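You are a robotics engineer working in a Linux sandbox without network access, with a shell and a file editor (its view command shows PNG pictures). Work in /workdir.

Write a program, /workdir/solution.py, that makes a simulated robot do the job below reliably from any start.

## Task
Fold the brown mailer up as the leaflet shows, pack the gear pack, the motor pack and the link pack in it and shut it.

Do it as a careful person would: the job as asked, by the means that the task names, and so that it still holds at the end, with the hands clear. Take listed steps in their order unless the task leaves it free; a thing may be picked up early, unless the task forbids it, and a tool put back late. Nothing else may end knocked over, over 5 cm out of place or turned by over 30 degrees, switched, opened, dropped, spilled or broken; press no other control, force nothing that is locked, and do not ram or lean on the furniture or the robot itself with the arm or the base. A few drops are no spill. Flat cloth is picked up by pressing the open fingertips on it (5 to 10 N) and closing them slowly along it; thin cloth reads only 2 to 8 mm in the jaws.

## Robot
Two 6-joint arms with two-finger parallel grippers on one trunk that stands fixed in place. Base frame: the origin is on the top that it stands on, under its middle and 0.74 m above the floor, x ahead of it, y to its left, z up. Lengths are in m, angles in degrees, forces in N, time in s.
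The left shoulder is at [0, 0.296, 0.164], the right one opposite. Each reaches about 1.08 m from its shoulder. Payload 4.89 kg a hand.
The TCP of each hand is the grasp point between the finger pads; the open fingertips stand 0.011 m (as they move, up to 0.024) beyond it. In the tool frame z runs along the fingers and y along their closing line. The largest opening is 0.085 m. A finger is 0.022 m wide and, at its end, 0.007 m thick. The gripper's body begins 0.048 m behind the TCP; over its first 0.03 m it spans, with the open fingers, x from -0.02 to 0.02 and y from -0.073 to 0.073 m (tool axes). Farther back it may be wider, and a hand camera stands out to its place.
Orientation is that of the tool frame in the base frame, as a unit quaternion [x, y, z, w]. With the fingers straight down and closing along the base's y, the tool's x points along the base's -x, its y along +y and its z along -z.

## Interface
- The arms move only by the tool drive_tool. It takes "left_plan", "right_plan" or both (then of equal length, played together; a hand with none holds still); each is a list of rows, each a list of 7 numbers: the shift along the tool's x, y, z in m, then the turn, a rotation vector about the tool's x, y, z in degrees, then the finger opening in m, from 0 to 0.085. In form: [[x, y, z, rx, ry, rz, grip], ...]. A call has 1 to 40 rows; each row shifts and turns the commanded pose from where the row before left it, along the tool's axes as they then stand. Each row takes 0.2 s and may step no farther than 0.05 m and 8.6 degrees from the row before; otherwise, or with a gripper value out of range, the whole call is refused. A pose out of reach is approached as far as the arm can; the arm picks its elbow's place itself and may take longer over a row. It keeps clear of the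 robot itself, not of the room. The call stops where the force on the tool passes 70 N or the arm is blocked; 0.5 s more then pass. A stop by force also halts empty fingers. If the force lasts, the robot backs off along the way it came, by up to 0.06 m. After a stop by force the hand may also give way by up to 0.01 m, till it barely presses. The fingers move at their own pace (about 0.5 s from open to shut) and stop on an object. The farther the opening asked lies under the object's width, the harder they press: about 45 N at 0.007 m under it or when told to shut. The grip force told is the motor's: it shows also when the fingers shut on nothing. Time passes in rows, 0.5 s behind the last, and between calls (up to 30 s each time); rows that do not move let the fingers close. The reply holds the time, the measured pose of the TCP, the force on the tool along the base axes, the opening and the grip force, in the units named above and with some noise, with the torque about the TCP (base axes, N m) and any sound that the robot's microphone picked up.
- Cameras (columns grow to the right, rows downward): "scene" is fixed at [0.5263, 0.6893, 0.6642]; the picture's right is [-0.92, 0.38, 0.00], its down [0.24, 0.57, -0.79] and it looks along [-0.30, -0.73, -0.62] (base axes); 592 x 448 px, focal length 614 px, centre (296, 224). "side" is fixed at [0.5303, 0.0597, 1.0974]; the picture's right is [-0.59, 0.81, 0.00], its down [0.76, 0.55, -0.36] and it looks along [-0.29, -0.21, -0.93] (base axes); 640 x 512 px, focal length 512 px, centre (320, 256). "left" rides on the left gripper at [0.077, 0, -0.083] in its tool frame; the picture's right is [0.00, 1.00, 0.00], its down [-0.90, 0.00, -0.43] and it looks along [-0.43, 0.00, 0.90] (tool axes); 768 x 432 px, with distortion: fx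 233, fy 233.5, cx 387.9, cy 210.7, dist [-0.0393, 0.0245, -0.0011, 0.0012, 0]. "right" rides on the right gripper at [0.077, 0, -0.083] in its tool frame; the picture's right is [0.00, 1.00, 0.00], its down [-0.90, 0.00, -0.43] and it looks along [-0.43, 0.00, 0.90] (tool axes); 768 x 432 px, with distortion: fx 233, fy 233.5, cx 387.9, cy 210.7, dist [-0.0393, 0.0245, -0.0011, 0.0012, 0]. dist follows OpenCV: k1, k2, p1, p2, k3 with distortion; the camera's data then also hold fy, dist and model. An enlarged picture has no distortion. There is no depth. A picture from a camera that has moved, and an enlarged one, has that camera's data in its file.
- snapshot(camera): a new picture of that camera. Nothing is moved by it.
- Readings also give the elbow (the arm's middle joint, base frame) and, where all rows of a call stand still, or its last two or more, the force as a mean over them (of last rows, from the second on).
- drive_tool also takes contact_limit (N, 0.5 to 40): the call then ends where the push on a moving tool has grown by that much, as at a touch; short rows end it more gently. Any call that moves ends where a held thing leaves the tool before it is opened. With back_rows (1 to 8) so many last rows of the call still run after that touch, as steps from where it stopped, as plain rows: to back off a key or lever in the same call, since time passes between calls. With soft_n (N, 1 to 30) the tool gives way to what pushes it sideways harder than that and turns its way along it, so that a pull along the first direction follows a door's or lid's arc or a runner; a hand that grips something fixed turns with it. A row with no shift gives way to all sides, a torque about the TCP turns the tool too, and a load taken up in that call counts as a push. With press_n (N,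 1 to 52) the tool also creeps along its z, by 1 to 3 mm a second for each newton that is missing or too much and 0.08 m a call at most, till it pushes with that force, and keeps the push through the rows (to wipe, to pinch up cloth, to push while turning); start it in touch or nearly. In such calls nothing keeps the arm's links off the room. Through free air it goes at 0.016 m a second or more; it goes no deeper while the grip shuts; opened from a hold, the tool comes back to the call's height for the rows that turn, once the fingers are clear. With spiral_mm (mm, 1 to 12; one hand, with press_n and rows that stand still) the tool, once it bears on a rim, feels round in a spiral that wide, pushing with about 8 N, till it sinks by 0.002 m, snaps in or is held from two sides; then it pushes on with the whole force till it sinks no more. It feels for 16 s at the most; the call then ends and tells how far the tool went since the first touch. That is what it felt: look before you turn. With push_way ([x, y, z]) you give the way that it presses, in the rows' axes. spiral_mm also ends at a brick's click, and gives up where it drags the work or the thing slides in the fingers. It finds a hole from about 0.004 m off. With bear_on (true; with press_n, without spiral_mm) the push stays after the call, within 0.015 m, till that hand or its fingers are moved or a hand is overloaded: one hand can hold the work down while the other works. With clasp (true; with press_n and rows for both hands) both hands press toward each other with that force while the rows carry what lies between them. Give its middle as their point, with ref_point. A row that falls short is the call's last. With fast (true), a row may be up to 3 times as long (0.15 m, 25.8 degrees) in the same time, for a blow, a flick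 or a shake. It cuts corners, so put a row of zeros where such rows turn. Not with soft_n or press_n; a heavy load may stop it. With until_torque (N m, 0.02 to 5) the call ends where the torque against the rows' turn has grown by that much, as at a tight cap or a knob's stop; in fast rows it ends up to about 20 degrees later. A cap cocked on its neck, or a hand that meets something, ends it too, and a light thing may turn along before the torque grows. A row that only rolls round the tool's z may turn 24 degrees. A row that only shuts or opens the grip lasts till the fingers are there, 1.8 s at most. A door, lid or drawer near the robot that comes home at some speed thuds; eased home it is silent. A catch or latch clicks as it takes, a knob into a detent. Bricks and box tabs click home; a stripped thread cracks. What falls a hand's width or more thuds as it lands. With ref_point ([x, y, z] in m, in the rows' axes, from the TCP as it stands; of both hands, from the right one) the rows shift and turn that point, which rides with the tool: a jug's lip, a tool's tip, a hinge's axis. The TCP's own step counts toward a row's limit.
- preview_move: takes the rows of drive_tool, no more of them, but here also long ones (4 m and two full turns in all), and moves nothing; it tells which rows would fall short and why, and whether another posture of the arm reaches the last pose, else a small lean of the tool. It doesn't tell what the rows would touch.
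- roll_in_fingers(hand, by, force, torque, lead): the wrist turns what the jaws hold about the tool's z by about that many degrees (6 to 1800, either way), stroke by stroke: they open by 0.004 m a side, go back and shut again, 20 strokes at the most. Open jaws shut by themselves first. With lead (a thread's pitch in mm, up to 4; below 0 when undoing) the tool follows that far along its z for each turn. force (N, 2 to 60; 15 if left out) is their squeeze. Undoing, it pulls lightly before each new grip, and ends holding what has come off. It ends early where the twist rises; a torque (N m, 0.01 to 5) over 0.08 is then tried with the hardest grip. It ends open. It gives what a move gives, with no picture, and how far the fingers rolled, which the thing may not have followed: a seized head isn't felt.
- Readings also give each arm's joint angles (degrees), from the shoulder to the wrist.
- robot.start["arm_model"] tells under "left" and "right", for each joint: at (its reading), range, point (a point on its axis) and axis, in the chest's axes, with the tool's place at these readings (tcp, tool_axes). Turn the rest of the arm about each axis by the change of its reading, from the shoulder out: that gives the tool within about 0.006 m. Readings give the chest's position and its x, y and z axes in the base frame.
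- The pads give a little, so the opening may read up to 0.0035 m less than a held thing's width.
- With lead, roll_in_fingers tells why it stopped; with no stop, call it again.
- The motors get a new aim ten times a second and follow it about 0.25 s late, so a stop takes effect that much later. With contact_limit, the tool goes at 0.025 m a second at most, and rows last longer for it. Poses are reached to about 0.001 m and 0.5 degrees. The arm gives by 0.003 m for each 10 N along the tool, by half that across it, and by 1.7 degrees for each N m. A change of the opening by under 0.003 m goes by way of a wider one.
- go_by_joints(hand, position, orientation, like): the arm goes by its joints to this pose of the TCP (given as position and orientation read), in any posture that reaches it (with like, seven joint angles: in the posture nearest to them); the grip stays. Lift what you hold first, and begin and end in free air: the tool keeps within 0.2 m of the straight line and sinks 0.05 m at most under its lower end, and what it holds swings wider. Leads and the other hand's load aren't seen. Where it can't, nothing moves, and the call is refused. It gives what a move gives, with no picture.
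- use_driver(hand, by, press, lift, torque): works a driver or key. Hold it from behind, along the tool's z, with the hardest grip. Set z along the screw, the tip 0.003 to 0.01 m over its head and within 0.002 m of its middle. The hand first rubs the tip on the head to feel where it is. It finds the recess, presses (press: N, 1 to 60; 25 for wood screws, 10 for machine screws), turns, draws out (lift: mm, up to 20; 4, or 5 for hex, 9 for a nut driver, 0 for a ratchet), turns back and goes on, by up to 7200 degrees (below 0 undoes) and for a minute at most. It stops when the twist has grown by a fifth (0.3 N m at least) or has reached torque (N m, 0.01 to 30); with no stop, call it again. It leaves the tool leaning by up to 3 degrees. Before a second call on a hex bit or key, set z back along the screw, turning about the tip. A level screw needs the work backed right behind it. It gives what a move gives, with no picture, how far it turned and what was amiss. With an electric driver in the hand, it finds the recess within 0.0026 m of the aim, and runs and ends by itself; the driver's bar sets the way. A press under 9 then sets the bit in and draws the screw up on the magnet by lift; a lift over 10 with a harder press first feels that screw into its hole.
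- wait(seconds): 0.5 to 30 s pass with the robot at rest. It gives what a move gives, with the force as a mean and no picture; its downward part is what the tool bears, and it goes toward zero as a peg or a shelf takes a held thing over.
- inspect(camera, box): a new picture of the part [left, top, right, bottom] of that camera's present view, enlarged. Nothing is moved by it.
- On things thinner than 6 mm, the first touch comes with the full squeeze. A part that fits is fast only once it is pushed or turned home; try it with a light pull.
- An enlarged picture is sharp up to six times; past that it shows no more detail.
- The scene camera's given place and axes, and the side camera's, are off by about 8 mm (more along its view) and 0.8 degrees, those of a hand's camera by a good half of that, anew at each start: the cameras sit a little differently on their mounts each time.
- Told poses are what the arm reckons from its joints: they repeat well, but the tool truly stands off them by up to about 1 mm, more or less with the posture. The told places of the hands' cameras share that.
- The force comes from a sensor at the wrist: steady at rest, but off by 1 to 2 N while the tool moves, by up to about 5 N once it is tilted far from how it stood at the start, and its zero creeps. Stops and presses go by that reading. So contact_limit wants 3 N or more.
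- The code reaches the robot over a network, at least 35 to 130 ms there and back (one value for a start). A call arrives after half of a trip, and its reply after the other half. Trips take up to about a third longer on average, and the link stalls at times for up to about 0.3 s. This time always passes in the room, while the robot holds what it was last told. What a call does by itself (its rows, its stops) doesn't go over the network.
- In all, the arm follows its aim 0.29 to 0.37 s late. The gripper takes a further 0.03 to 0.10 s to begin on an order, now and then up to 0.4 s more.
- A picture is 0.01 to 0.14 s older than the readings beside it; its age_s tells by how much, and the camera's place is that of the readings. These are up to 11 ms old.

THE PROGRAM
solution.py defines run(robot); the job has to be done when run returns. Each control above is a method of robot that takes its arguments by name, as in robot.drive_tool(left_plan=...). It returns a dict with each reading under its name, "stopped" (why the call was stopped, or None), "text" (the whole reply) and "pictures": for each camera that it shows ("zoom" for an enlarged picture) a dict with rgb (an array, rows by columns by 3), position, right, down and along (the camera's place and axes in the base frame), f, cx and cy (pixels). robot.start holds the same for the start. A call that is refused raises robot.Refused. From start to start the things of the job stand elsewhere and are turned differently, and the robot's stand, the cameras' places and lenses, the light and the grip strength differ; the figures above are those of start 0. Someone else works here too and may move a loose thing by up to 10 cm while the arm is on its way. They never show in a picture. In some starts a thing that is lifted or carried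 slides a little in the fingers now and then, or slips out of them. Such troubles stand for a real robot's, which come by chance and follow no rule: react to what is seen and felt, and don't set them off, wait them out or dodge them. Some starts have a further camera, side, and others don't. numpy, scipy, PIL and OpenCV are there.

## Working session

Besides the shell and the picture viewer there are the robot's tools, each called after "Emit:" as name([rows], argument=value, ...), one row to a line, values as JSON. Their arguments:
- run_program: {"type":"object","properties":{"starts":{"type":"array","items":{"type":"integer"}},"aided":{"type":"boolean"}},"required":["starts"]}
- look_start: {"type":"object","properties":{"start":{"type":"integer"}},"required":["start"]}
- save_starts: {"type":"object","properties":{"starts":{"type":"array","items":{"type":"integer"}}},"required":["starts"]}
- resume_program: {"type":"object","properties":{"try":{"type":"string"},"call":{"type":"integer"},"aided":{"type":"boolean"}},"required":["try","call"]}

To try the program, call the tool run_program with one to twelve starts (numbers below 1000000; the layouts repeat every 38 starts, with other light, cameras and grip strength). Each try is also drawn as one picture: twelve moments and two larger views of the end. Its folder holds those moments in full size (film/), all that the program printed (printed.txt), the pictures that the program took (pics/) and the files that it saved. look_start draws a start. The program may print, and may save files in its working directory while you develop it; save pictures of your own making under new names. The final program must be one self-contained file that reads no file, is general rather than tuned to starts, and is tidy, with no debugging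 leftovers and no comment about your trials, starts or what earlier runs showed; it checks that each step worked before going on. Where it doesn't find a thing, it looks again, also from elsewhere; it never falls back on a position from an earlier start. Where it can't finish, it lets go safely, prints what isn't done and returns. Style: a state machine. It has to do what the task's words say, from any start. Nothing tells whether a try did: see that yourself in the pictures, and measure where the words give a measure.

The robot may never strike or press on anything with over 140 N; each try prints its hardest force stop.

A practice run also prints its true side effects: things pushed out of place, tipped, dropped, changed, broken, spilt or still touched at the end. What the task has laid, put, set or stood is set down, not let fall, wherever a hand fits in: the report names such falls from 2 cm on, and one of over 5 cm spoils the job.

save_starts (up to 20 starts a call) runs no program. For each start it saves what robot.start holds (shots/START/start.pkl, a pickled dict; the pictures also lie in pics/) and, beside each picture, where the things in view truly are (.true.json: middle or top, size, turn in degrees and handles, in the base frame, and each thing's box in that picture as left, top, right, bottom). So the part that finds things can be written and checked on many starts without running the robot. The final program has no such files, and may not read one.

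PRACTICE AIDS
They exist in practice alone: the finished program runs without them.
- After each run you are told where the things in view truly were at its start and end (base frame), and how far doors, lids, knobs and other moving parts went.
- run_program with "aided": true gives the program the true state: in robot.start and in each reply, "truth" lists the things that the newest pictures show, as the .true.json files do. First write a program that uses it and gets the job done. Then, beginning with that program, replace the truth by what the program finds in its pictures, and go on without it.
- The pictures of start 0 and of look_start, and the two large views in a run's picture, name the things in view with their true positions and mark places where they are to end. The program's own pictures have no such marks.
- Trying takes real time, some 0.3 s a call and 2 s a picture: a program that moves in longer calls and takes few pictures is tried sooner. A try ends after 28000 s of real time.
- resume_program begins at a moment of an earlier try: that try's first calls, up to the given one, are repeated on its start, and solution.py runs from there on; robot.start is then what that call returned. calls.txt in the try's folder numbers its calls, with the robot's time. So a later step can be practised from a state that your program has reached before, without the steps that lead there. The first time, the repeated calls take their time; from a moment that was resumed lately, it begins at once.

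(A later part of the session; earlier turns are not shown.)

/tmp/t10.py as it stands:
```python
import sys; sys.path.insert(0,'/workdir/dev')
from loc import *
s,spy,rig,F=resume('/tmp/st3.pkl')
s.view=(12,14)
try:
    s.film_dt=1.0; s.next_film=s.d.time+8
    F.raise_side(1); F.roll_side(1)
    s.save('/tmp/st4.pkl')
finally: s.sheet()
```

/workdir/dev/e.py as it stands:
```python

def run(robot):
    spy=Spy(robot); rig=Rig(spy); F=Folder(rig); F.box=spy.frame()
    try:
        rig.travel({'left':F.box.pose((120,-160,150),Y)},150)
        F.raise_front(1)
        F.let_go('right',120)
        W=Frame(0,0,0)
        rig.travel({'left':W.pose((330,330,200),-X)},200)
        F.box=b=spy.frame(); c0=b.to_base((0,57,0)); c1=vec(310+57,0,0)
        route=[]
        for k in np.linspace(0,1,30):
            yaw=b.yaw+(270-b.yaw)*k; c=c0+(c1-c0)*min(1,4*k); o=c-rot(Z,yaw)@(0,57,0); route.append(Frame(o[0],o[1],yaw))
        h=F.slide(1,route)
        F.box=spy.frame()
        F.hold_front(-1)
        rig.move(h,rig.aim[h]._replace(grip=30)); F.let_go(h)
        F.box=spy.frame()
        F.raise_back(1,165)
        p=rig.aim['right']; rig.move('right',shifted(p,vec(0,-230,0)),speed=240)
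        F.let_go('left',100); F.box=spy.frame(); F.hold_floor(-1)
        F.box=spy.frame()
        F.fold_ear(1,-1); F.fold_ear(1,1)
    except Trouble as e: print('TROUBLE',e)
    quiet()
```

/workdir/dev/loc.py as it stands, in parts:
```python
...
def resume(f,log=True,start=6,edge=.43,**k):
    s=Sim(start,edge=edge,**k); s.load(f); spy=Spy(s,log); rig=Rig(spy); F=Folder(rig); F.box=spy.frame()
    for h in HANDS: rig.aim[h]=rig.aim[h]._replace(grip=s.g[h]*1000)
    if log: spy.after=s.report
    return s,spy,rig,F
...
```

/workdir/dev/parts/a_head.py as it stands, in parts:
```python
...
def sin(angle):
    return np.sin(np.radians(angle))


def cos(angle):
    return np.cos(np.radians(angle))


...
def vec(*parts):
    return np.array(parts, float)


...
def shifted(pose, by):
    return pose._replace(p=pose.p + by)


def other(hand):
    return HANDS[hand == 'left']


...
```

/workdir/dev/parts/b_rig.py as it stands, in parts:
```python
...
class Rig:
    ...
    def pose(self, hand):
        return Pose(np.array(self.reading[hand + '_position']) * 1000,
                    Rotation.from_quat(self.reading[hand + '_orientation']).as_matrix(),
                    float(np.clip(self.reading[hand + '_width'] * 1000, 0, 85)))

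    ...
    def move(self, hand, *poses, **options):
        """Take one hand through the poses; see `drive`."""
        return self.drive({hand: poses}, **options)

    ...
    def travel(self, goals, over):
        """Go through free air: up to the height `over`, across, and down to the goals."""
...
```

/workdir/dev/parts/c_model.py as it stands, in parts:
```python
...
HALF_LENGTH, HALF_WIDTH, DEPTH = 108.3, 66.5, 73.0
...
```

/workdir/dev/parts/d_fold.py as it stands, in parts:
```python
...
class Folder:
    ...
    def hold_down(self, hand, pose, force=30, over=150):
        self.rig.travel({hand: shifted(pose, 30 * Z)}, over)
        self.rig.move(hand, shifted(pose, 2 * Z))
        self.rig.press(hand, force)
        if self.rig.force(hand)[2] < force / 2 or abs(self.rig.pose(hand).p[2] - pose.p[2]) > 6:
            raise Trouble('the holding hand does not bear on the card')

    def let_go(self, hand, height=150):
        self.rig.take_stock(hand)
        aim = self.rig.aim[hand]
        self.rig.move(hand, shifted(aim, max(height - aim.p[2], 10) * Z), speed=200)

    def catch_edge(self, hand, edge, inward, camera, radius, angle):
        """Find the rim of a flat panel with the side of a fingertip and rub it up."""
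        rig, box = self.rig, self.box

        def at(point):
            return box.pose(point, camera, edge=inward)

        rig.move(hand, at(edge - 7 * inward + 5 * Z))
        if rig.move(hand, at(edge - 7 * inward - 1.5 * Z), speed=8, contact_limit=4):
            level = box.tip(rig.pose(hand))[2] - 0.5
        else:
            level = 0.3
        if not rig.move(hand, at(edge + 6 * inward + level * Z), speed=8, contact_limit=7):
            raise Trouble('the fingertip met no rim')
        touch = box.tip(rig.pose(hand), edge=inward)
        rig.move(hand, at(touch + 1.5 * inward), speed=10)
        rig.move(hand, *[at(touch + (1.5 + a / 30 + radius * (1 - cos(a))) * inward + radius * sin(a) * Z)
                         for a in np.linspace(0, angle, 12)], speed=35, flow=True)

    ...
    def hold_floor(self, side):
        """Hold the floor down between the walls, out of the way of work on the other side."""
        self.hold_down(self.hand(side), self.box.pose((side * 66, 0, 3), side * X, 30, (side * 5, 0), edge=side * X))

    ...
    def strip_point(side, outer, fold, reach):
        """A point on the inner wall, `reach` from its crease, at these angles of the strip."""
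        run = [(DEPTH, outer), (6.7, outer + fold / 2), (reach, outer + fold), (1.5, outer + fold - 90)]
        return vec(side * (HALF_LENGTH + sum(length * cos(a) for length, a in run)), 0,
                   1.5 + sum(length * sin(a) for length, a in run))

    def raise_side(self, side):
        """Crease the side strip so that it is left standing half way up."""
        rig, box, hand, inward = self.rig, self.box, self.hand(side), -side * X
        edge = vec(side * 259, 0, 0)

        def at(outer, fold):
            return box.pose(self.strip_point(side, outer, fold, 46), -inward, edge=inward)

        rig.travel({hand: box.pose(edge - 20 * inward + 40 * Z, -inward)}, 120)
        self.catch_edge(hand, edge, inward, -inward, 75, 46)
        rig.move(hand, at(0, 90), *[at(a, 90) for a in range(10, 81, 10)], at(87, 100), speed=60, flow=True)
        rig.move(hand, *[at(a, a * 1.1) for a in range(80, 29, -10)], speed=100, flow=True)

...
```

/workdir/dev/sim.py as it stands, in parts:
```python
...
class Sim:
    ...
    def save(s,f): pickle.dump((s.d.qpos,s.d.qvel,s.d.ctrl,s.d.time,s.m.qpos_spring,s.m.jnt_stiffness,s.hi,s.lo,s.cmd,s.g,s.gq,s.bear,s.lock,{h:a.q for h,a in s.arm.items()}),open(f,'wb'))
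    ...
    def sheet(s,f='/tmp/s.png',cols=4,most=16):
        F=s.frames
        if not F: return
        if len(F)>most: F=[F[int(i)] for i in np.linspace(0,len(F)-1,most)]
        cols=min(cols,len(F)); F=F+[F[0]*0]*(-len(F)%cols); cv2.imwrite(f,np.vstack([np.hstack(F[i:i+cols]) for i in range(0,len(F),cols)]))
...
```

```bash
cd /workdir && W=220 dev/p 2
```

```text
== /workdir/runs/012_start19/
1 2s run L(120.3,-160.0,149.4) F(0,0,1) w0   | brown(294,0,2,101,0) gear (261,-406,8,73,0) motor(108,204,9,45,0) link (272,443,8,160,0)
2 4s hold_down R(-48.9,66.2,34.1) F(-0,-0,-0) w85   |
3 5s hold_down R(-48.7,66.2,6.3) F(-0,0,0) w85   |
4 7s hold_down R(-48.7,65.3,3.5) F(-1,5,38) w86   |
5 8s raise_front L(45.1,-159.8,40.0) F(-0,-0,0) w0   |
6 10s catch_edge L(45.8,-157.9,4.9) F(0,-1,0) w0   |
7 11s catch_edge L(45.5,-157.9,-0.7) F(1,1,4) w0   |
8 14s catch_edge L(45.5,-150.0,-0.2) F(0,-1,1) w0 TOUCH  |
9 15s catch_edge L(45.3,-149.9,-0.3) F(1,-5,1) w0   |
10 18s catch_edge L(45.1,-119.2,56.4) F(-0,-0,0) w0   | FW=8
11 20s crease_wall L(45.0,-19.6,9.0) F(0,-0,0) w0   |
12 22s crease_wall L(44.8,-101.5,57.5) F(0,0,0) w0   |
13 24s let_go L(44.8,-101.8,126.5) F(0,-0,0) w0   |
14 25s let_go R(-50.2,66.5,95.8) F(-0,-0,-1) w85   |
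15 26s let_go R(-48.1,64.8,109.3) F(-1,0,-0) w85   |
16 28s run L(316.3,-97.0,200.9) F(-0,-0,0) w0   |
17 32s slide R(78.4,-66.4,92.8) F(-0,-1,0) w36   |
18 33s slide R(78.1,-66.5,47.9) F(-1,-0,0) w36   |
19 34s slide R(78.0,-66.4,46.5) F(-1,-0,0) w0   |
TROUBLE the fingers did not close on the front wall
== /workdir/runs/012_start34/
1 3s run L(120.6,-160.7,149.6) F(-0,-0,0) w0   | brown(260,-1,2,99,0) gear (228,-367,8,108,0) motor(280,397,9,-139,0) link (35,277,8,-103,0)
2 6s hold_down R(-48.8,66.7,34.7) F(0,-0,1) w85   |
3 7s hold_down R(-49.0,66.3,6.4) F(-0,0,0) w85   |
4 8s hold_down R(-48.8,65.9,3.1) F(-5,7,39) w86   |
5 10s raise_front L(45.0,-160.0,40.2) F(-1,-0,0) w0   |
6 11s catch_edge L(45.6,-158.4,5.3) F(-1,-1,1) w0   |
7 13s catch_edge L(45.8,-158.2,-0.3) F(-1,-1,0) w0 TOUCH  |
8 16s catch_edge L(44.6,-149.6,-0.4) F(-0,-2,0) w0 TOUCH  |
9 16s catch_edge L(44.5,-149.5,-0.5) F(-1,-5,2) w0   |
10 19s catch_edge L(44.6,-121.4,58.5) F(0,-9,3) w0   | FW=51
11 22s crease_wall L(44.5,-21.6,19.7) F(8,0,36) w0   | LFE=-78 FW=162 RFE=-78
12 23s crease_wall L(44.5,-21.6,19.5) F(5,-1,36) w0   | LFE=-79 RFE=-79
13 24s crease_wall L(44.5,-21.5,19.2) F(7,-0,43) w0   |
14 25s crease_wall L(44.7,-21.5,19.2) F(6,-1,44) w0   |
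15 28s crease_wall L(45.1,-101.0,57.7) F(-0,-1,0) w0   | LFE=-42 FW=91 RFE=-42
16 29s let_go L(45.1,-100.8,126.2) F(0,-0,-0) w0   |
17 30s let_go R(-50.2,66.9,95.9) F(-0,-0,-0) w85   |
18 31s let_go R(-48.9,64.7,109.7) F(-0,-0,-1) w85   |
19 34s run L(316.7,-121.7,200.2) F(-1,-0,0) w0   |
20 38s slide R(77.4,-67.2,92.8) F(-0,-0,-0) w36   |
21 39s slide R(77.5,-67.2,47.5) F(-0,-0,0) w36   |
22 41s slide R(76.5,-66.0,46.2) F(-0,0,0) w3   | brown(261,0,2,99,0) FW=90
23 46s slide R(76.0,-66.2,48.0) F(0,0,0) w3   | brown(310,-2,3,-90,0)
24 48s hold_down L(-48.3,-39.1,33.7) F(0,0,0) w60   |
25 49s hold_down L(-48.7,-38.8,5.4) F(0,0,1) w60   |
26 52s hold_down L(-47.8,-38.8,2.4) F(-1,-6,36) w63   | brown(310,-2,2,-90,0)
27 54s run R(76.5,-67.1,46.8) F(-0,-0,0) w30   | brown(311,-2,2,-90,0)
28 55s let_go R(75.9,-67.3,129.2) F(0,0,-0) w30   |
29 58s raise_back R(113.3,315.8,36.0) F(1,-1,1) w0   |
30 59s raise_back R(58.4,290.8,-84.1) F(1,-0,0) w0   |
31 64s raise_back R(37.4,88.3,51.7) F(2,4,0) w0   | brown(312,-1,2,-89,0) BW=70
32 66s crease_wall R(36.3,18.0,18.7) F(4,9,46) w0   | brown(312,-1,2,-90,0) RBE=-74 BW=162 LBE=-74 L=-84
33 68s crease_wall R(35.2,86.0,52.3) F(-0,-1,0) w0   | RBE=-37 BW=82 LBE=-37 L=-39 TF=-1
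34 70s raise_back R(35.5,240.9,50.8) F(-0,-1,0) w0   |
35 73s run R(265.0,241.3,53.3) F(-0,-1,0) w0   |
36 75s run R(266.1,239.6,49.1) F(-1,-1,1) w0   |
37 76s let_go L(-48.0,-40.3,10.6) F(1,1,1) w60 stopped in row 3 (left hand): the held thing left the tool; the commanded pose is now the   | BW=81
38 77s let_go L(-47.9,-39.6,81.2) F(0,0,-0) w60   |
39 80s hold_down L(-55.3,-0.1,33.8) F(1,2,1) w30   |
40 81s hold_down L(-55.1,0.2,5.9) F(0,-0,0) w30   |
41 84s hold_down L(-56.0,-0.6,3.1) F(-1,-4,31) w24   | brown(313,-2,2,-90,0) BW=82 LBE=-36
42 87s fold_ear R(175.9,45.1,85.9) F(-0,-1,-0) w0 stopped in row 13 (left hand): the force on the tool passed its limit at 70 N (the reading  | brown(289,32,2,-117,0) LFE=-41 FW=89 RBE=-35 BW=80 L=2 RLW=18
TROUBLE stopped in row 13 (left hand): the force on the tool passed its limit at 70 N (the readings are from after the stop); the commanded pose is now the measured one
```

View /workdir/runs/012_start34/film.png

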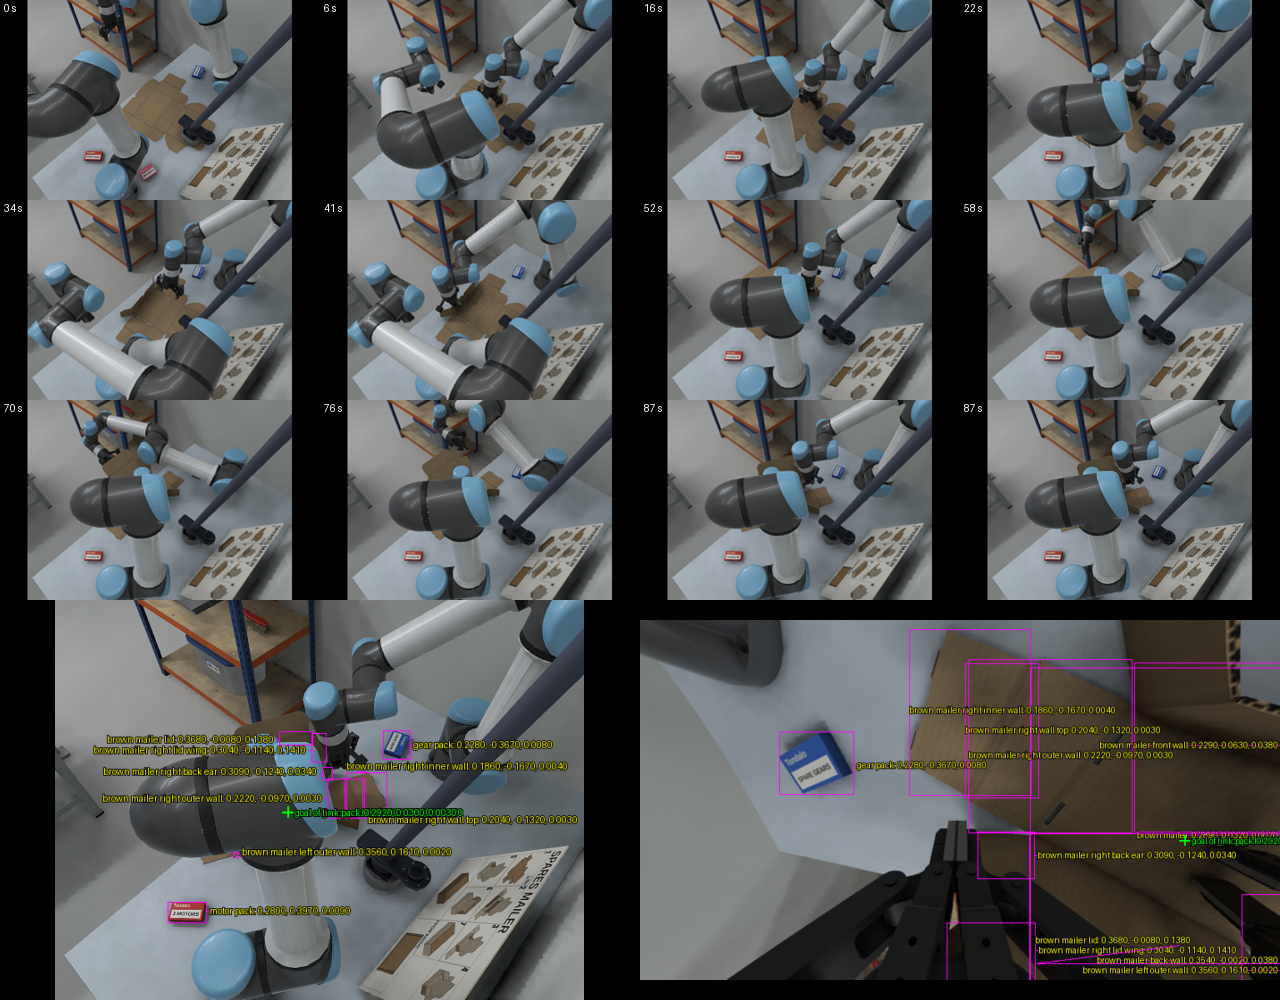

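```bash
cd /workdir
time python3 /tmp/t10.py 2>&1 | cut -c1-330 | tail -40
```

```text
1 86s raise_side R(279.0,0.0,40.0) F(0,-0,-0) w0   | brown(310,0,1,-90,0) gear (-300,0,8,-88,0) motor(-300,200,8,-72,0) link (-300,400,8,161,0) FW=90 BW=87 L=-45 LFE=-45 LBE=-45 RFE=74 RBE=74 RLW=-4
        pk 28.2 16.5 left pada|base 7.0, left padb|base 7.1  
2 87s catch_edge R(277.0,0.0,5.0) F(0,-0,-0) w0   | 
        pk 28.2 5.2 left pada|base 7.0, left padb|base 7.0  
3 88s catch_edge R(277.0,-0.0,0.1) F(0,-0,0) w0 TOUCH  | 
        pk 28.2 3.1 left pada|base 7.0, left padb|base 7.0, right pada|table 0.4, right padb|table 0.6  
4 90s catch_edge R(270.0,0.0,0.1) F(1,-0,0) w0 TOUCH  | 
        pk 28.2 7.2 left pada|base 7.0, left padb|base 7.0, right pada|table 3.3, right padb|table 3.5, right pada|right inner wall 3.1, right padb|right inner wall 3.1  
5 91s catch_edge R(269.9,0.0,0.1) F(7,-0,0) w0   | 
        pk 28.1 8.3 left pada|base 7.0, left padb|base 7.0, right pada|right inner wall 4.2, right padb|right inner wall 4.2  
6 93s catch_edge R(245.1,0.0,54.2) F(3,-0,1) w0   | brown(310,1,1,-90,0) FW=84 BW=84 RFE=82 RBE=82 ROW=48 RWT=-23 RIW=-27
        pk 28.3 10.6 left pada|base 7.2, left padb|base 7.1, right pada|right inner wall 4.7, right padb|right inner wall 4.7  
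7 97s raise_side R(99.7,0.0,74.9) F(0,-0,-0) w0   | brown(310,28,1,-90,0) FW=88 RFE=85 RBE=81 ROW=43 RWT=-7 RIW=-75
        pk 91.2 43.4 left pada|base 25.3, left padb|base 25.0, right pada|right inner wall 21.2, right padb|right inner wall 21.3  
8 99s raise_side R(236.6,-0.2,83.2) F(-0,0,-0) w0   | 
        pk 28.2 8.0 left pada|base 7.0, left padb|base 7.1  
9 101s roll_side R(268.5,-0.3,58.6) F(-0,0,0) w62   | 
        pk 28.2 3.6 left pada|base 7.0, left padb|base 7.1   WARN {'right cam-sh': 25}
10 103s roll_side R(131.1,-0.0,74.1) F(-0,0,-0) w62   | FW=88 RFE=85
        pk 28.2 8.2 left pada|base 7.0, left padb|base 7.1  
11 105s roll_side R(117.5,0.0,33.2) F(-0,-0,0) w40   | ROW=39
        pk 28.2 2.2 left pada|base 7.0, left padb|base 7.1  
12 107s roll_side R(130.6,-0.2,31.4) F(-3,0,1) w12   | brown(310,27,1,-90,0) FW=84 RFE=70 RBE=70 ROW=22 RWT=5 RIW=-52
        pk 28.4 12.4 left pada|base 7.1, left padb|base 7.2, right padb|right outer wall 1.2, right pada|right front ear 8.9, right pada|right back ear 4.6  
13 108s roll_side R(131.7,-0.2,31.2) F(-0,0,0) w4   | RFE=68 RBE=69 ROW=20 RWT=4 RIW=-47
        pk 28.4 6.2 left pada|base 7.1, left padb|base 7.3, right pada|right front ear 2.2, right pada|right back ear 2.5  
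14 109s roll_side R(130.9,-0.2,34.7) F(9,0,12) w25   | brown(310,28,3,-90,1) FW=80 BW=80 LOW=-1 RFE=78 RBE=79 ROW=29 RWT=-5 RIW=-56
        pk 36.3 26.7 left pada|base 8.8, left padb|base 8.8, right pada|right front ear 31.8, right pada|right back ear 31.6  
15 110s let_go R(129.3,-1.2,122.7) F(0,-0,0) w26   | brown(310,28,1,-90,0) FW=85 BW=84 LOW=0 RFE=76 RBE=76
        pk 35.8 14.7 left pada|base 9.1, left padb|base 9.0, right pada|right front ear 24.3, right pada|right back ear 24.3  
16 111s let_go R(130.6,-1.2,126.4) F(-0,0,0) w26   | 
        pk 28.2 1.2 left pada|base 7.0, left padb|base 7.1  
real	0m3.632s
user	0m3.647s
sys	0m0.086s
```

View /tmp/s.png

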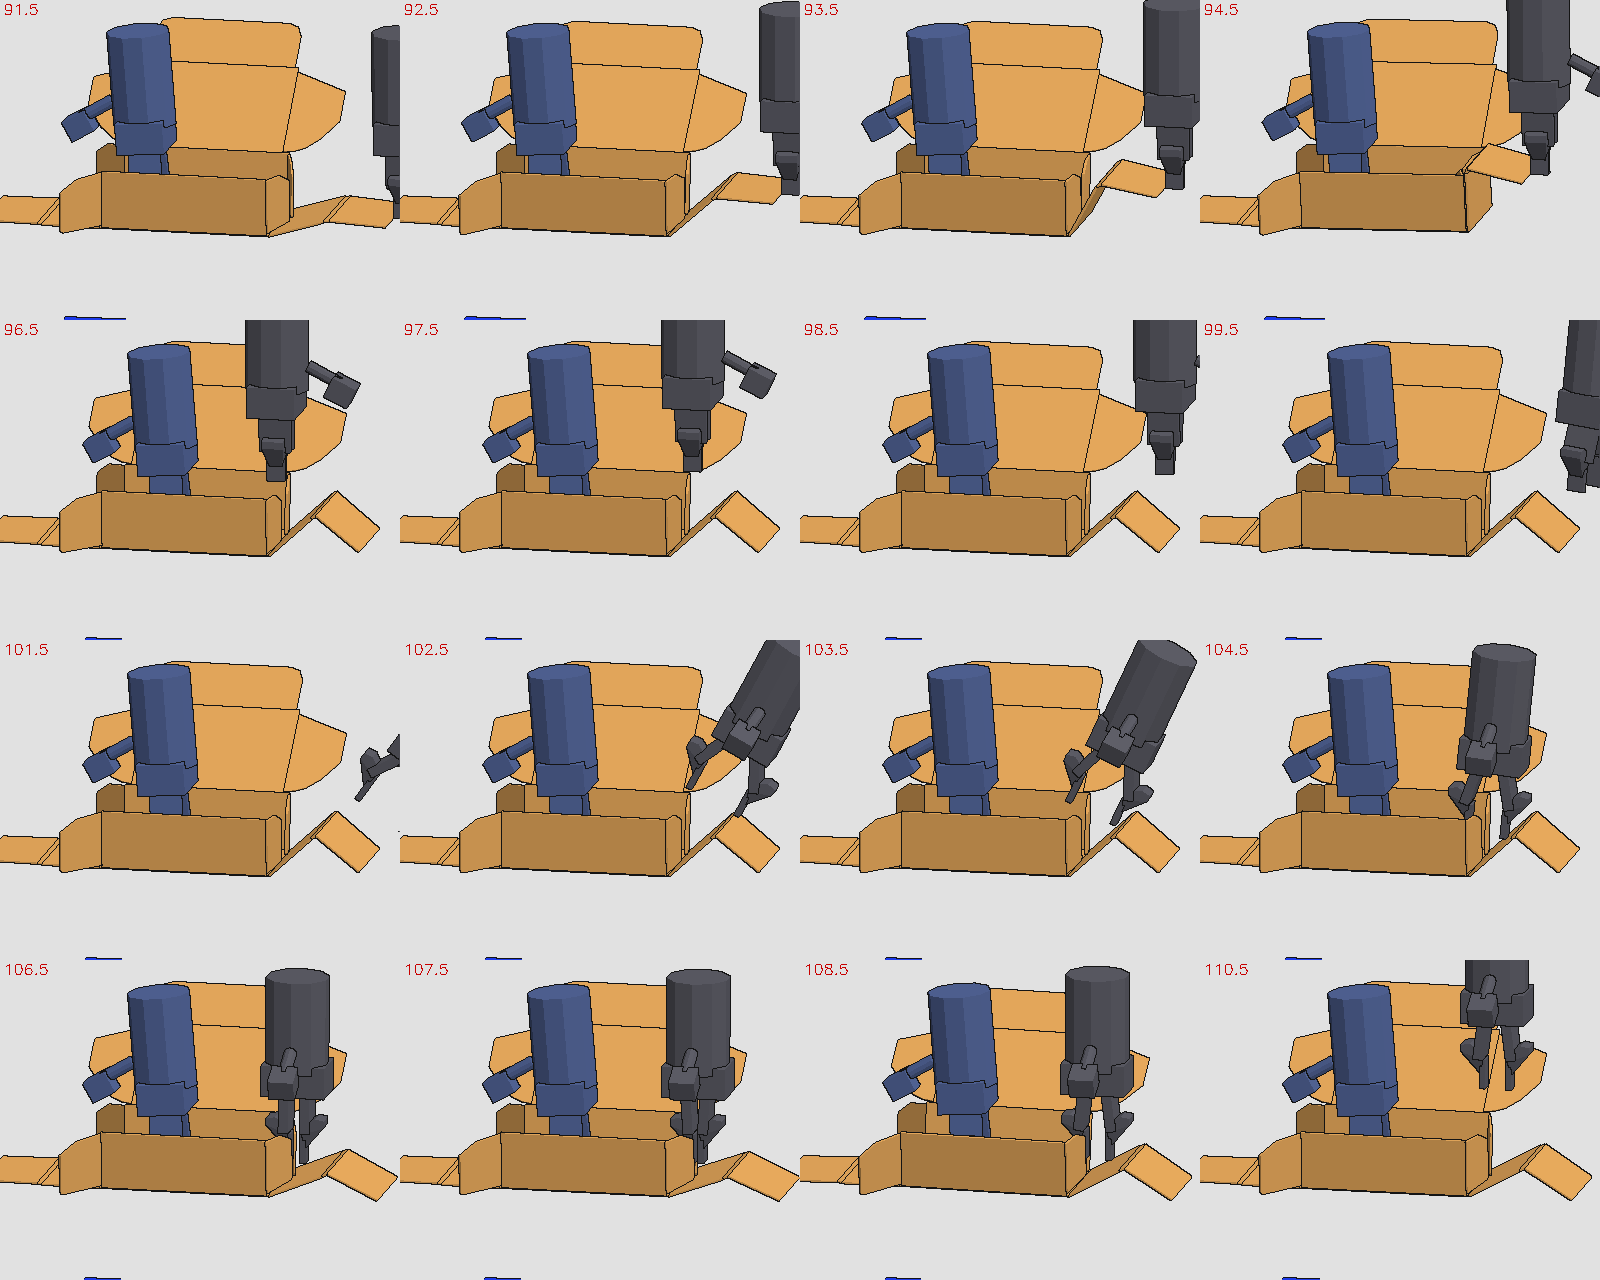

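```bash
cd /workdir && python3 - <<'EOF'
p='dev/parts/d_fold.py'; s=open(p).read()
i=s.index('    def raise_side(self, side):')
s=s[:i]+'''    def crease_inner(self, side):
        """Bend the inner wall up a little. The outer is pinned, or the strip would buckle."""
        rig, box, hand, inward = self.rig, self.box, self.hand(side), -side * X
        edge = vec(side * 259, 0, 0)
        rig.travel({hand: box.pose(edge - 30 * inward + 40 * Z, -inward, 0, (side * 8, 0))}, 110)
        self.hold_down(other(hand), box.pose((side * 150, 0, 3), inward, 60, (-side * 8, 0), edge=inward), 35, 110)
        self.catch_edge(hand, edge, inward, -inward, 75, 46, 20)

        def at(fold):
            return box.pose(self.strip_point(side, 0, fold, 52), -inward, 0, (side * 32, 0), edge=inward)

        rig.move(hand, at(65), at(82), at(55), shifted(at(45), -45 * box.R @ inward), speed=60)

    def roll_side(self, side):
        """One finger wipes the inner wall over while the other backs the outer; then they close."""
        rig, box, hand, inward = self.rig, self.box, self.hand(side), -side * X

        def pushing(outer, fold, reach, tilt, grip):
            point = self.strip_point(side, outer, fold, reach) + 7 * vec(side * cos(tilt), 0, -sin(tilt))
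            point[2] += 7 * sin(max(outer + fold + tilt - 180, 0))
            return box.pose(point, -Y, grip, (side * tilt, 0), jaw=inward)

        def backing(outer, radius, tilt, grip):
            point = (side * (HALF_LENGTH + radius * cos(outer) + 2 * sin(outer)), 0, radius * sin(outer) - 2 * cos(outer))
            return box.pose(point, -Y, grip, (side * tilt, 0), jaw=-inward)

        rig.move(hand, shifted(pushing(0, 45, 52, 25, 0), -45 * box.R @ inward), turn=110, fast=True)
        rig.move(hand, pushing(0, 58, 48, 30, 0), pushing(15, 68, 44, 35, 8), pushing(30, 78, 42, 40, 28),
                 pushing(48, 90, 41, 44, 48), backing(68, 52, 44, 52), backing(80, 52, 34, 52),
                 backing(90, 52, 24, 52), speed=70, flow=True)
        rig.move(hand, backing(90, 44, 14, 48), backing(90, 33, 0, 40), speed=40)
        rig.move(hand, *[backing(90, 31, 0, grip) for grip in range(36, 11, -4)])
        rig.move(hand, box.pose((side * 105, 0, 31), -Y, 4), rest=2)
        rig.move(hand, box.pose((side * 102, 0, 31), -Y, 26))
        self.let_go(hand)

'''
s=s.replace('''def catch_edge(self, hand, edge, inward, camera, radius, angle):''','''def catch_edge(self, hand, edge, inward, camera, radius, angle, lean=0):''')
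s=s.replace('''        def at(point):
            return box.pose(point, camera, edge=inward)

        rig.move(hand, at(edge - 7''','''        def at(point, tilt=0):
            return box.pose(point, camera, 0, -tilt * inward[:2], edge=inward)

        rig.move(hand, at(edge - 7''')
s=s.replace('''        rig.move(hand, *[at(touch + (1.5 + a / 30 + radius * (1 - cos(a))) * inward + radius * sin(a) * Z)
                         for a in np.linspace(0, angle, 12)], speed=35, flow=True)''','''        rig.move(hand, *[at(touch + (np.interp(a, (0, 6, 30), (2, 3, 3.6)) + radius * (1 - cos(a))) * inward
                            + radius * sin(a) * Z, np.interp(a, (25, angle), (0, lean)))
                         for a in np.linspace(0, angle, 12)], speed=35, flow=True)''')
s=s.replace("rig.move(hand, at(touch + 1.5 * inward), speed=10)","rig.move(hand, at(touch + 2 * inward), speed=10)")
open(p,'w').write(s)
EOF
cat > /tmp/t10.py <<'EOF'
import sys; sys.path.insert(0,'/workdir/dev')
from loc import *
s,spy,rig,F=resume('/tmp/st3.pkl')
s.view=(12,14)
try:
    s.film_dt=2; s.next_film=s.d.time+12
    F.crease_inner(1); s.film_dt=None; F.let_go('left',100); F.hold_floor(-1); s.save('/tmp/st3b.pkl'); s.film_dt=.8; F.roll_side(1)
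    s.save('/tmp/st4.pkl')
finally: s.sheet()
EOF
time python3 /tmp/t10.py 2>&1 | cut -c1-330 | tail -50
```

```text
1 86s crease_inner R(289.0,0.0,40.0) F(-0,-0,-0) w0   | brown(310,0,1,-90,0) gear (-300,0,8,-88,0) motor(-300,200,8,-72,0) link (-300,400,8,161,0) FW=90 BW=87 L=-45 LFE=-45 LBE=-45 RFE=74 RBE=74 RLW=-4
        pk 28.2 13.8 left pada|base 7.0, left padb|base 7.1  
2 88s hold_down L(160.9,-0.0,34.5) F(0,-0,-0) w60   | brown(310,0,2,-90,0)
        pk 24.5 0 left pada|base 2.0, left padb|base 2.0  
3 89s hold_down L(160.9,-0.0,6.5) F(0,-0,-0) w60   | 
4 91s hold_down L(160.4,-0.0,4.7) F(1,-0,33) w61   | RWT=1
        pk 32.9 0 left pada|right outer wall 8.2, left padb|right outer wall 8.2  
5 92s catch_edge R(277.1,0.0,5.0) F(0,-0,-0) w0   | 
        pk 32.7 6.2 left pada|right outer wall 8.2, left padb|right outer wall 8.2  
6 93s catch_edge R(277.2,0.0,0.1) F(0,-0,0) w0 TOUCH  | 
        pk 32.6 3.1 left pada|right outer wall 8.1, left padb|right outer wall 8.1, right pada|table 0.4, right padb|table 0.6  
7 95s catch_edge R(270.0,0.0,0.1) F(1,-0,0) w0 TOUCH  | 
        pk 32.5 6.1 left pada|right outer wall 8.1, left padb|right outer wall 8.1, right pada|table 3.3, right padb|table 3.5, right pada|right inner wall 2.7, right padb|right inner wall 2.6  
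8 96s catch_edge R(270.0,0.0,0.1) F(10,-0,0) w0   | brown(310,1,2,-90,0)
        pk 32.6 13.5 left pada|right outer wall 8.1, left padb|right outer wall 8.1, right pada|right inner wall 4.0, right padb|right inner wall 4.0, right padb|table 1.6  
9 98s catch_edge R(244.0,-0.1,50.2) F(0,0,-0) w0   | brown(310,2,2,-90,0) RWT=26 RIW=24
        pk 32.4 16.0 left pada|right outer wall 8.1, left padb|right outer wall 8.1, right pada|right inner wall 7.9, right padb|right inner wall 7.9  
10 101s crease_inner R(280.9,-0.1,33.9) F(0,-0,0) w0   | RWT=19 RIW=15
        pk 32.5 6.7 left pada|right outer wall 8.1, left padb|right outer wall 8.1, right pada|right inner wall 0.6, right padb|right inner wall 0.5  
11 102s let_go L(161.5,-0.1,81.9) F(-0,-0,0) w60   | RWT=18
        pk 11.5 0 left pada|right outer wall 3.2, left padb|right outer wall 3.2  
12 104s hold_down L(-53.6,-0.1,34.0) F(0,0,-0) w30   | 
13 105s hold_down L(-53.6,-0.1,6.0) F(0,0,-0) w30   | 
14 106s hold_down L(-53.9,-0.1,3.8) F(1,0,28) w30   | brown(310,2,1,-90,0)
        pk 28.3 0 left pada|base 7.1, left padb|base 7.1  
15 108s roll_side R(278.1,-0.1,36.8) F(0,-0,0) w0   | 
        pk 28.3 0.6 left pada|base 7.1, left padb|base 7.1  
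16 111s roll_side R(99.6,-0.1,77.6) F(29,-0,48) w54   | brown(310,5,1,-90,0) FW=84 BW=84 RFE=115 RBE=115 ROW=54 RWT=124 RIW=-15
        pk 29.3 62.1 left pada|base 7.2, left padb|base 7.2, right pada|right inner wall 53.2, right padb|right inner wall 27.0  
17 112s roll_side R(101.1,-0.1,77.2) F(6,0,10) w49 stopped in row 2: force  | FW=85 RFE=91 RBE=93 RWT=94 RIW=18
        pk 29.4 71.7 left pada|base 7.3, left padb|base 7.2, right padb|right inner wall 33.6  
Traceback (most recent call last):
  File "/tmp/t10.py", line 7, in <module>
    F.crease_inner(1); s.film_dt=None; F.let_go('left',100); F.hold_floor(-1); s.save('/tmp/st3b.pkl'); s.film_dt=.8; F.roll_side(1)
                                                                                                                      ~~~~~~~~~~~^^^
  File "/workdir/dev/parts/d_fold.py", line 188, in roll_side
    rig.move(hand, backing(90, 44, 14, 48), backing(90, 33, 0, 40), speed=40)
    ~~~~~~~~^^^^^^^^^^^^^^^^^^^^^^^^^^^^^^^^^^^^^^^^^^^^^^^^^^^^^^^^^^^^^^^^^
  File "/workdir/dev/parts/b_rig.py", line 112, in move
    return self.drive({hand: poses}, **options)
           ~~~~~~~~~~^^^^^^^^^^^^^^^^^^^^^^^^^^
  File "/workdir/dev/parts/b_rig.py", line 140, in drive
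    raise Trouble(stop)
loc.Trouble: stopped in row 2: force
real	0m3.679s
user	0m3.803s
sys	0m0.056s
```

View /tmp/s.png

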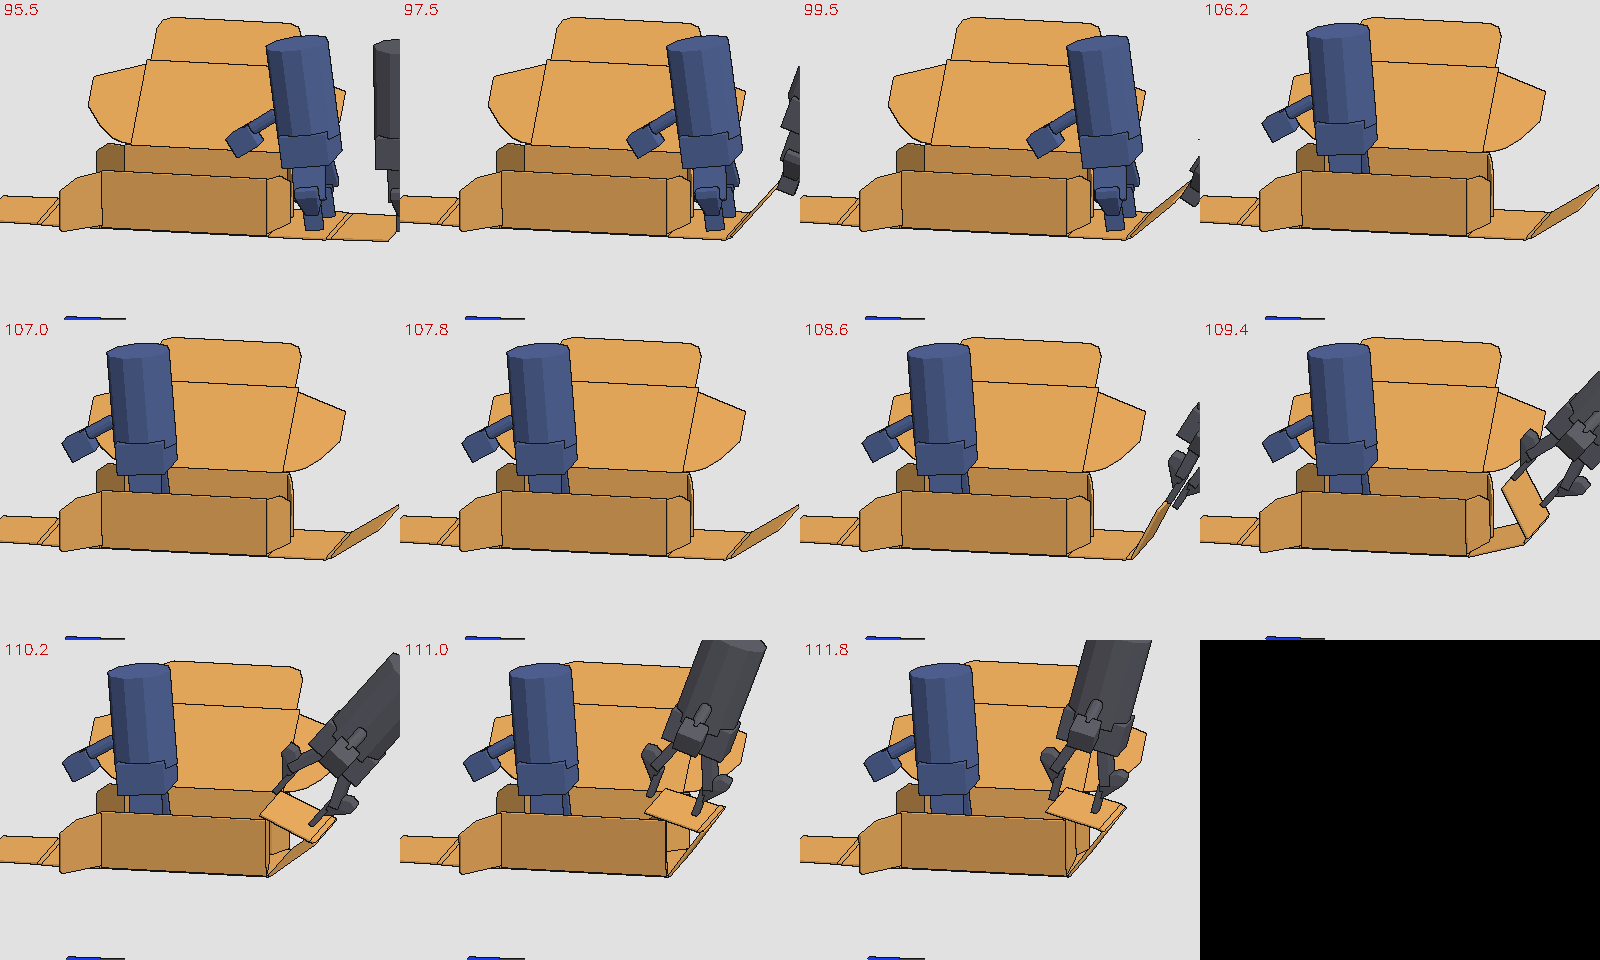

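```bash
cd /workdir && cat > /tmp/t11.py <<'EOF'
import sys; sys.path.insert(0,'/workdir/dev')
from loc import *
s,spy,rig,F=resume('/tmp/st3b.pkl')
s.view=(0,0,400,320,1500,(.17,0,.08))
try:
    s.film_dt=.3; s.next_film=s.d.time+1.2
    F.roll_side(1)
    s.save('/tmp/st4.pkl')
except Trouble as e: print(e)
finally: s.sheet(most=12)
EOF
python3 /tmp/t11.py 2>&1 | cut -c1-330 | tail -50
```

```text
1 108s roll_side R(276.7,-0.0,36.8) F(0,-0,-0) w0   | brown(310,2,1,-90,0) gear (-300,0,8,-88,0) motor(-300,200,8,-72,0) link (-300,400,8,161,0) FW=90 BW=87 L=-45 LFE=-45 LBE=-45 RFE=74 RBE=74 RWT=18 RIW=15 RLW=-4
        pk 28.3 0.8 left pada|base 7.1, left padb|base 7.1  
2 111s roll_side R(98.3,0.0,77.9) F(28,-0,50) w54   | brown(310,5,1,-90,0) FW=84 BW=84 RFE=119 RBE=120 ROW=55 RWT=125 RIW=-16
        pk 29.3 64.2 left pada|base 7.2, left padb|base 7.2, right pada|right inner wall 53.2, right padb|right inner wall 27.7  
3 112s roll_side R(99.9,0.0,77.5) F(6,0,11) w49 stopped in row 2: force  | FW=85 RFE=91 RBE=93 ROW=54 RWT=95 RIW=16
        pk 29.4 72.6 left pada|base 7.3, left padb|base 7.2, right padb|right inner wall 34.6  
stopped in row 2: force
```

View /tmp/s.png

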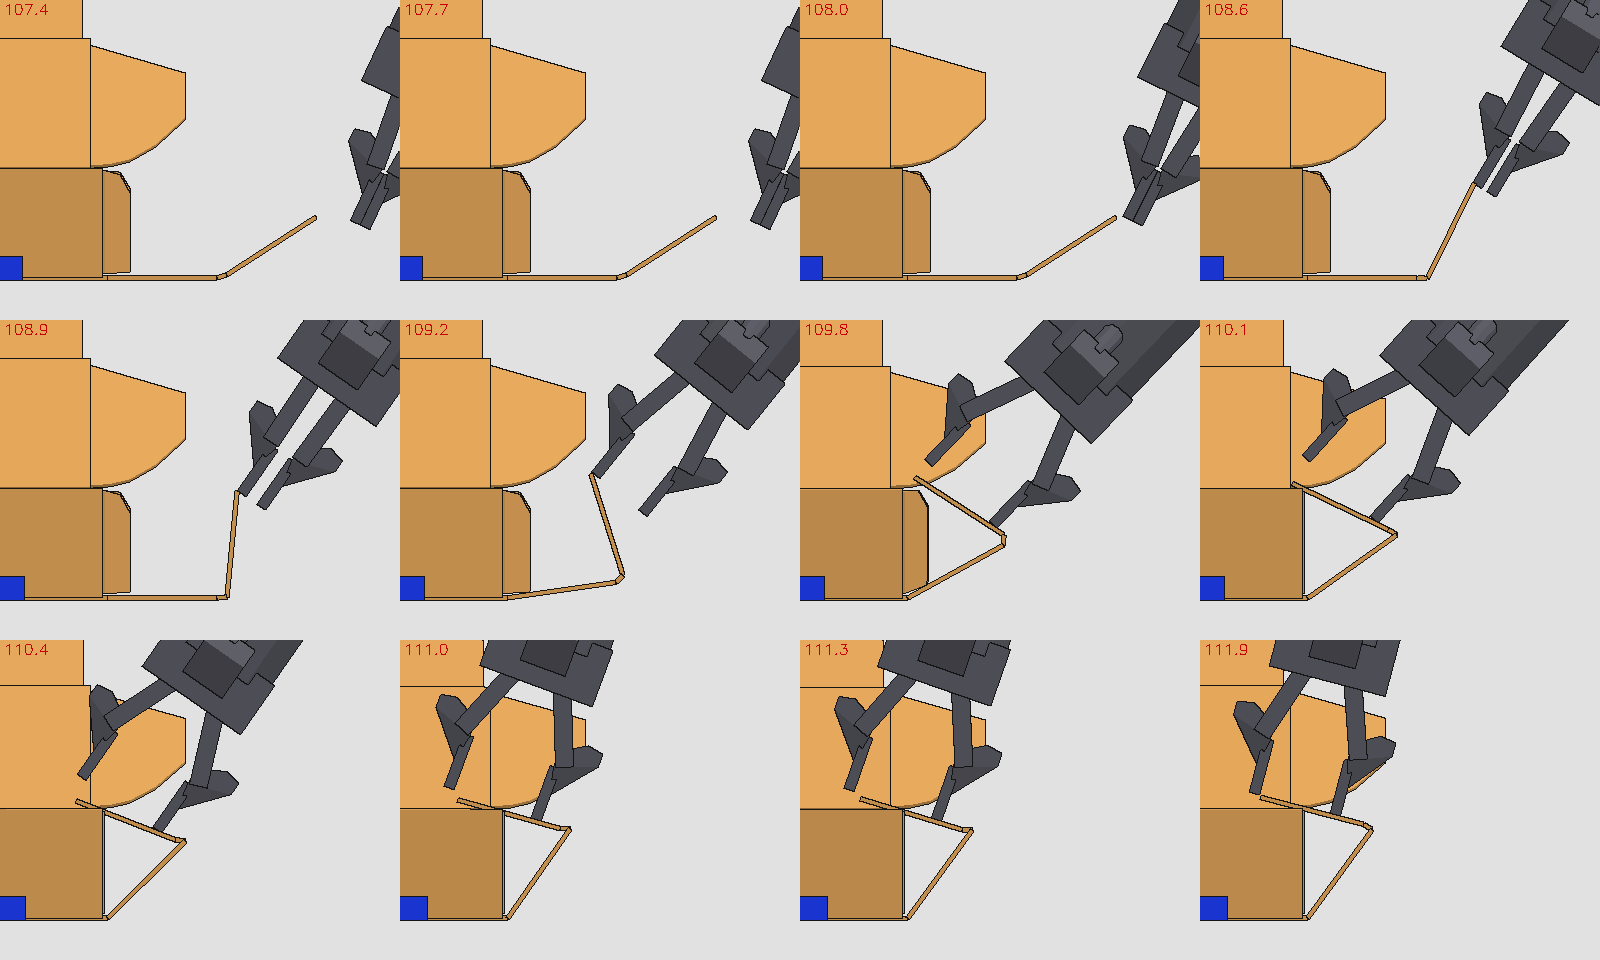

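```bash
cd /workdir && python3 - <<'EOF'
p='dev/parts/d_fold.py'; s=open(p).read()
s=s.replace('''    def roll_side(self, side):''','''    def raise_side(self, side):
        """Bring the outer wall upright by a push low on the inner one, and let it come half way back."""
        rig, box, hand, inward = self.rig, self.box, self.hand(side), -side * X

        def at(outer, fold, reach, tilt):
            return box.pose(self.strip_point(side, outer, fold, reach), -inward, 0, (side * tilt, 0), edge=inward)

        rig.move(hand, at(0, 20, 75, 35), at(0, 48, 38, 35), at(0, 68, 37, 32), speed=80)
        rig.move(hand, *[at(a, 68 + a / 9, 37, 30 - a / 5) for a in np.linspace(8, 88, 9)], speed=70, flow=True)
        rig.move(hand, at(75, 62, 37, 14), at(58, 46, 37, 18), at(40, 28, 37, 22), at(30, 20, 37, 24), flow=True)

    def roll_side(self, side):''')
i=s.index("        rig.move(hand, shifted(pushing(0, 45"); j=s.index("        rig.move(hand, backing(90, 44")
s=s[:i]+'''        rig.move(hand, pushing(32, 22, 42, 36, 52), turn=110, fast=True)
        rig.move(hand, pushing(45, 34, 41, 40, 52), pushing(58, 52, 41, 42, 52), pushing(68, 72, 41, 42, 52),
                 backing(74, 52, 40, 52), backing(82, 52, 32, 52), backing(90, 52, 24, 52), speed=70, flow=True)
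'''+s[j:]
open(p,'w').write(s)
EOF
sed -i 's/    F.roll_side(1)/    F.raise_side(1); F.roll_side(1)/; s/most=12/most=20/; s/film_dt=.3/film_dt=.45/' /tmp/t11.py
python3 /tmp/t11.py 2>&1 | cut -c1-330 | tail -50
```

```text
1 108s raise_side R(211.7,-0.0,33.3) F(1,-0,0) w0   | brown(310,2,1,-90,0) gear (-300,0,8,-88,0) motor(-300,200,8,-72,0) link (-300,400,8,161,0) FW=90 BW=87 L=-45 LFE=-45 LBE=-45 RFE=74 RBE=74 ROW=4 RWT=31 RIW=27 RLW=-4
        pk 28.3 5.6 left pada|base 7.1, left padb|base 7.1, right pada|right inner wall 0.6, right padb|right inner wall 0.6, right folla|right inner wall 0.5, right follb|right inner wall 0.5, right linka|right inner wall 0.6, right linkb|right inner wall 0.5  
2 111s raise_side R(82.5,-0.0,88.4) F(1,-0,1) w0   | FW=86 BW=84 RFE=89 RBE=89 ROW=88 RWT=42 RIW=35
        pk 28.3 7.4 left pada|base 7.3, left padb|base 7.2, right linka|right inner wall 1.2, right pada|right inner wall 0.9, right linkb|right inner wall 1.2, right padb|right inner wall 0.8  
3 113s raise_side R(211.8,0.0,65.2) F(-0,-0,-0) w0   | FW=88 BW=86 RFE=84 RBE=82 ROW=41 RWT=18 RIW=15
        pk 28.1 8.2 left pada|base 7.0, left padb|base 7.0, right pada|right inner wall 0.4, right padb|right inner wall 0.4  
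4 114s roll_side R(227.9,0.0,58.5) F(-0,0,0) w52   | 
        pk 28.1 2.0 left pada|base 7.0, left padb|base 7.0  
5 117s roll_side R(87.0,0.0,63.1) F(1,-0,2) w52   | FW=87 BW=84 RFE=90 RBE=90 ROW=90 RWT=55 RIW=44
        pk 28.2 6.1 left pada|base 7.1, left padb|base 7.0, right pada|right inner wall 0.9  
6 119s roll_side R(90.7,0.0,33.8) F(0,-0,2) w40   | FW=87 RWT=76 RIW=69
        pk 28.1 9.3 left pada|base 7.1, left padb|base 7.1, right pada|right inner wall 1.3, right padb|right outer wall 4.3  
7 120s roll_side R(104.2,0.0,30.9) F(-2,-0,-0) w12   | RWT=86 RIW=91
        pk 28.2 7.2 left pada|base 7.0, left padb|base 7.1, right padb|right outer wall 3.4, right pada|right inner wall 1.4  
8 122s roll_side R(105.5,0.0,30.9) F(0,-0,0) w9  chest axes click | RWT=90 RIW=90
        pk 28.2 10.3 left pada|base 7.0, left padb|base 7.0, right padb|right outer wall 13.7, right pada|right inner wall 15.8  
9 122s roll_side R(102.4,0.0,31.0) F(0,0,-0) w26   | FW=88 BW=85
        pk 28.1 1.4 left pada|base 7.0, left padb|base 7.0, right padb|right outer wall 12.1, right pada|right inner wall 12.3  
10 123s let_go R(102.4,0.0,126.4) F(0,0,0) w26   | 
        pk 28.1 9.3 left pada|base 7.0, left padb|base 7.0  
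```

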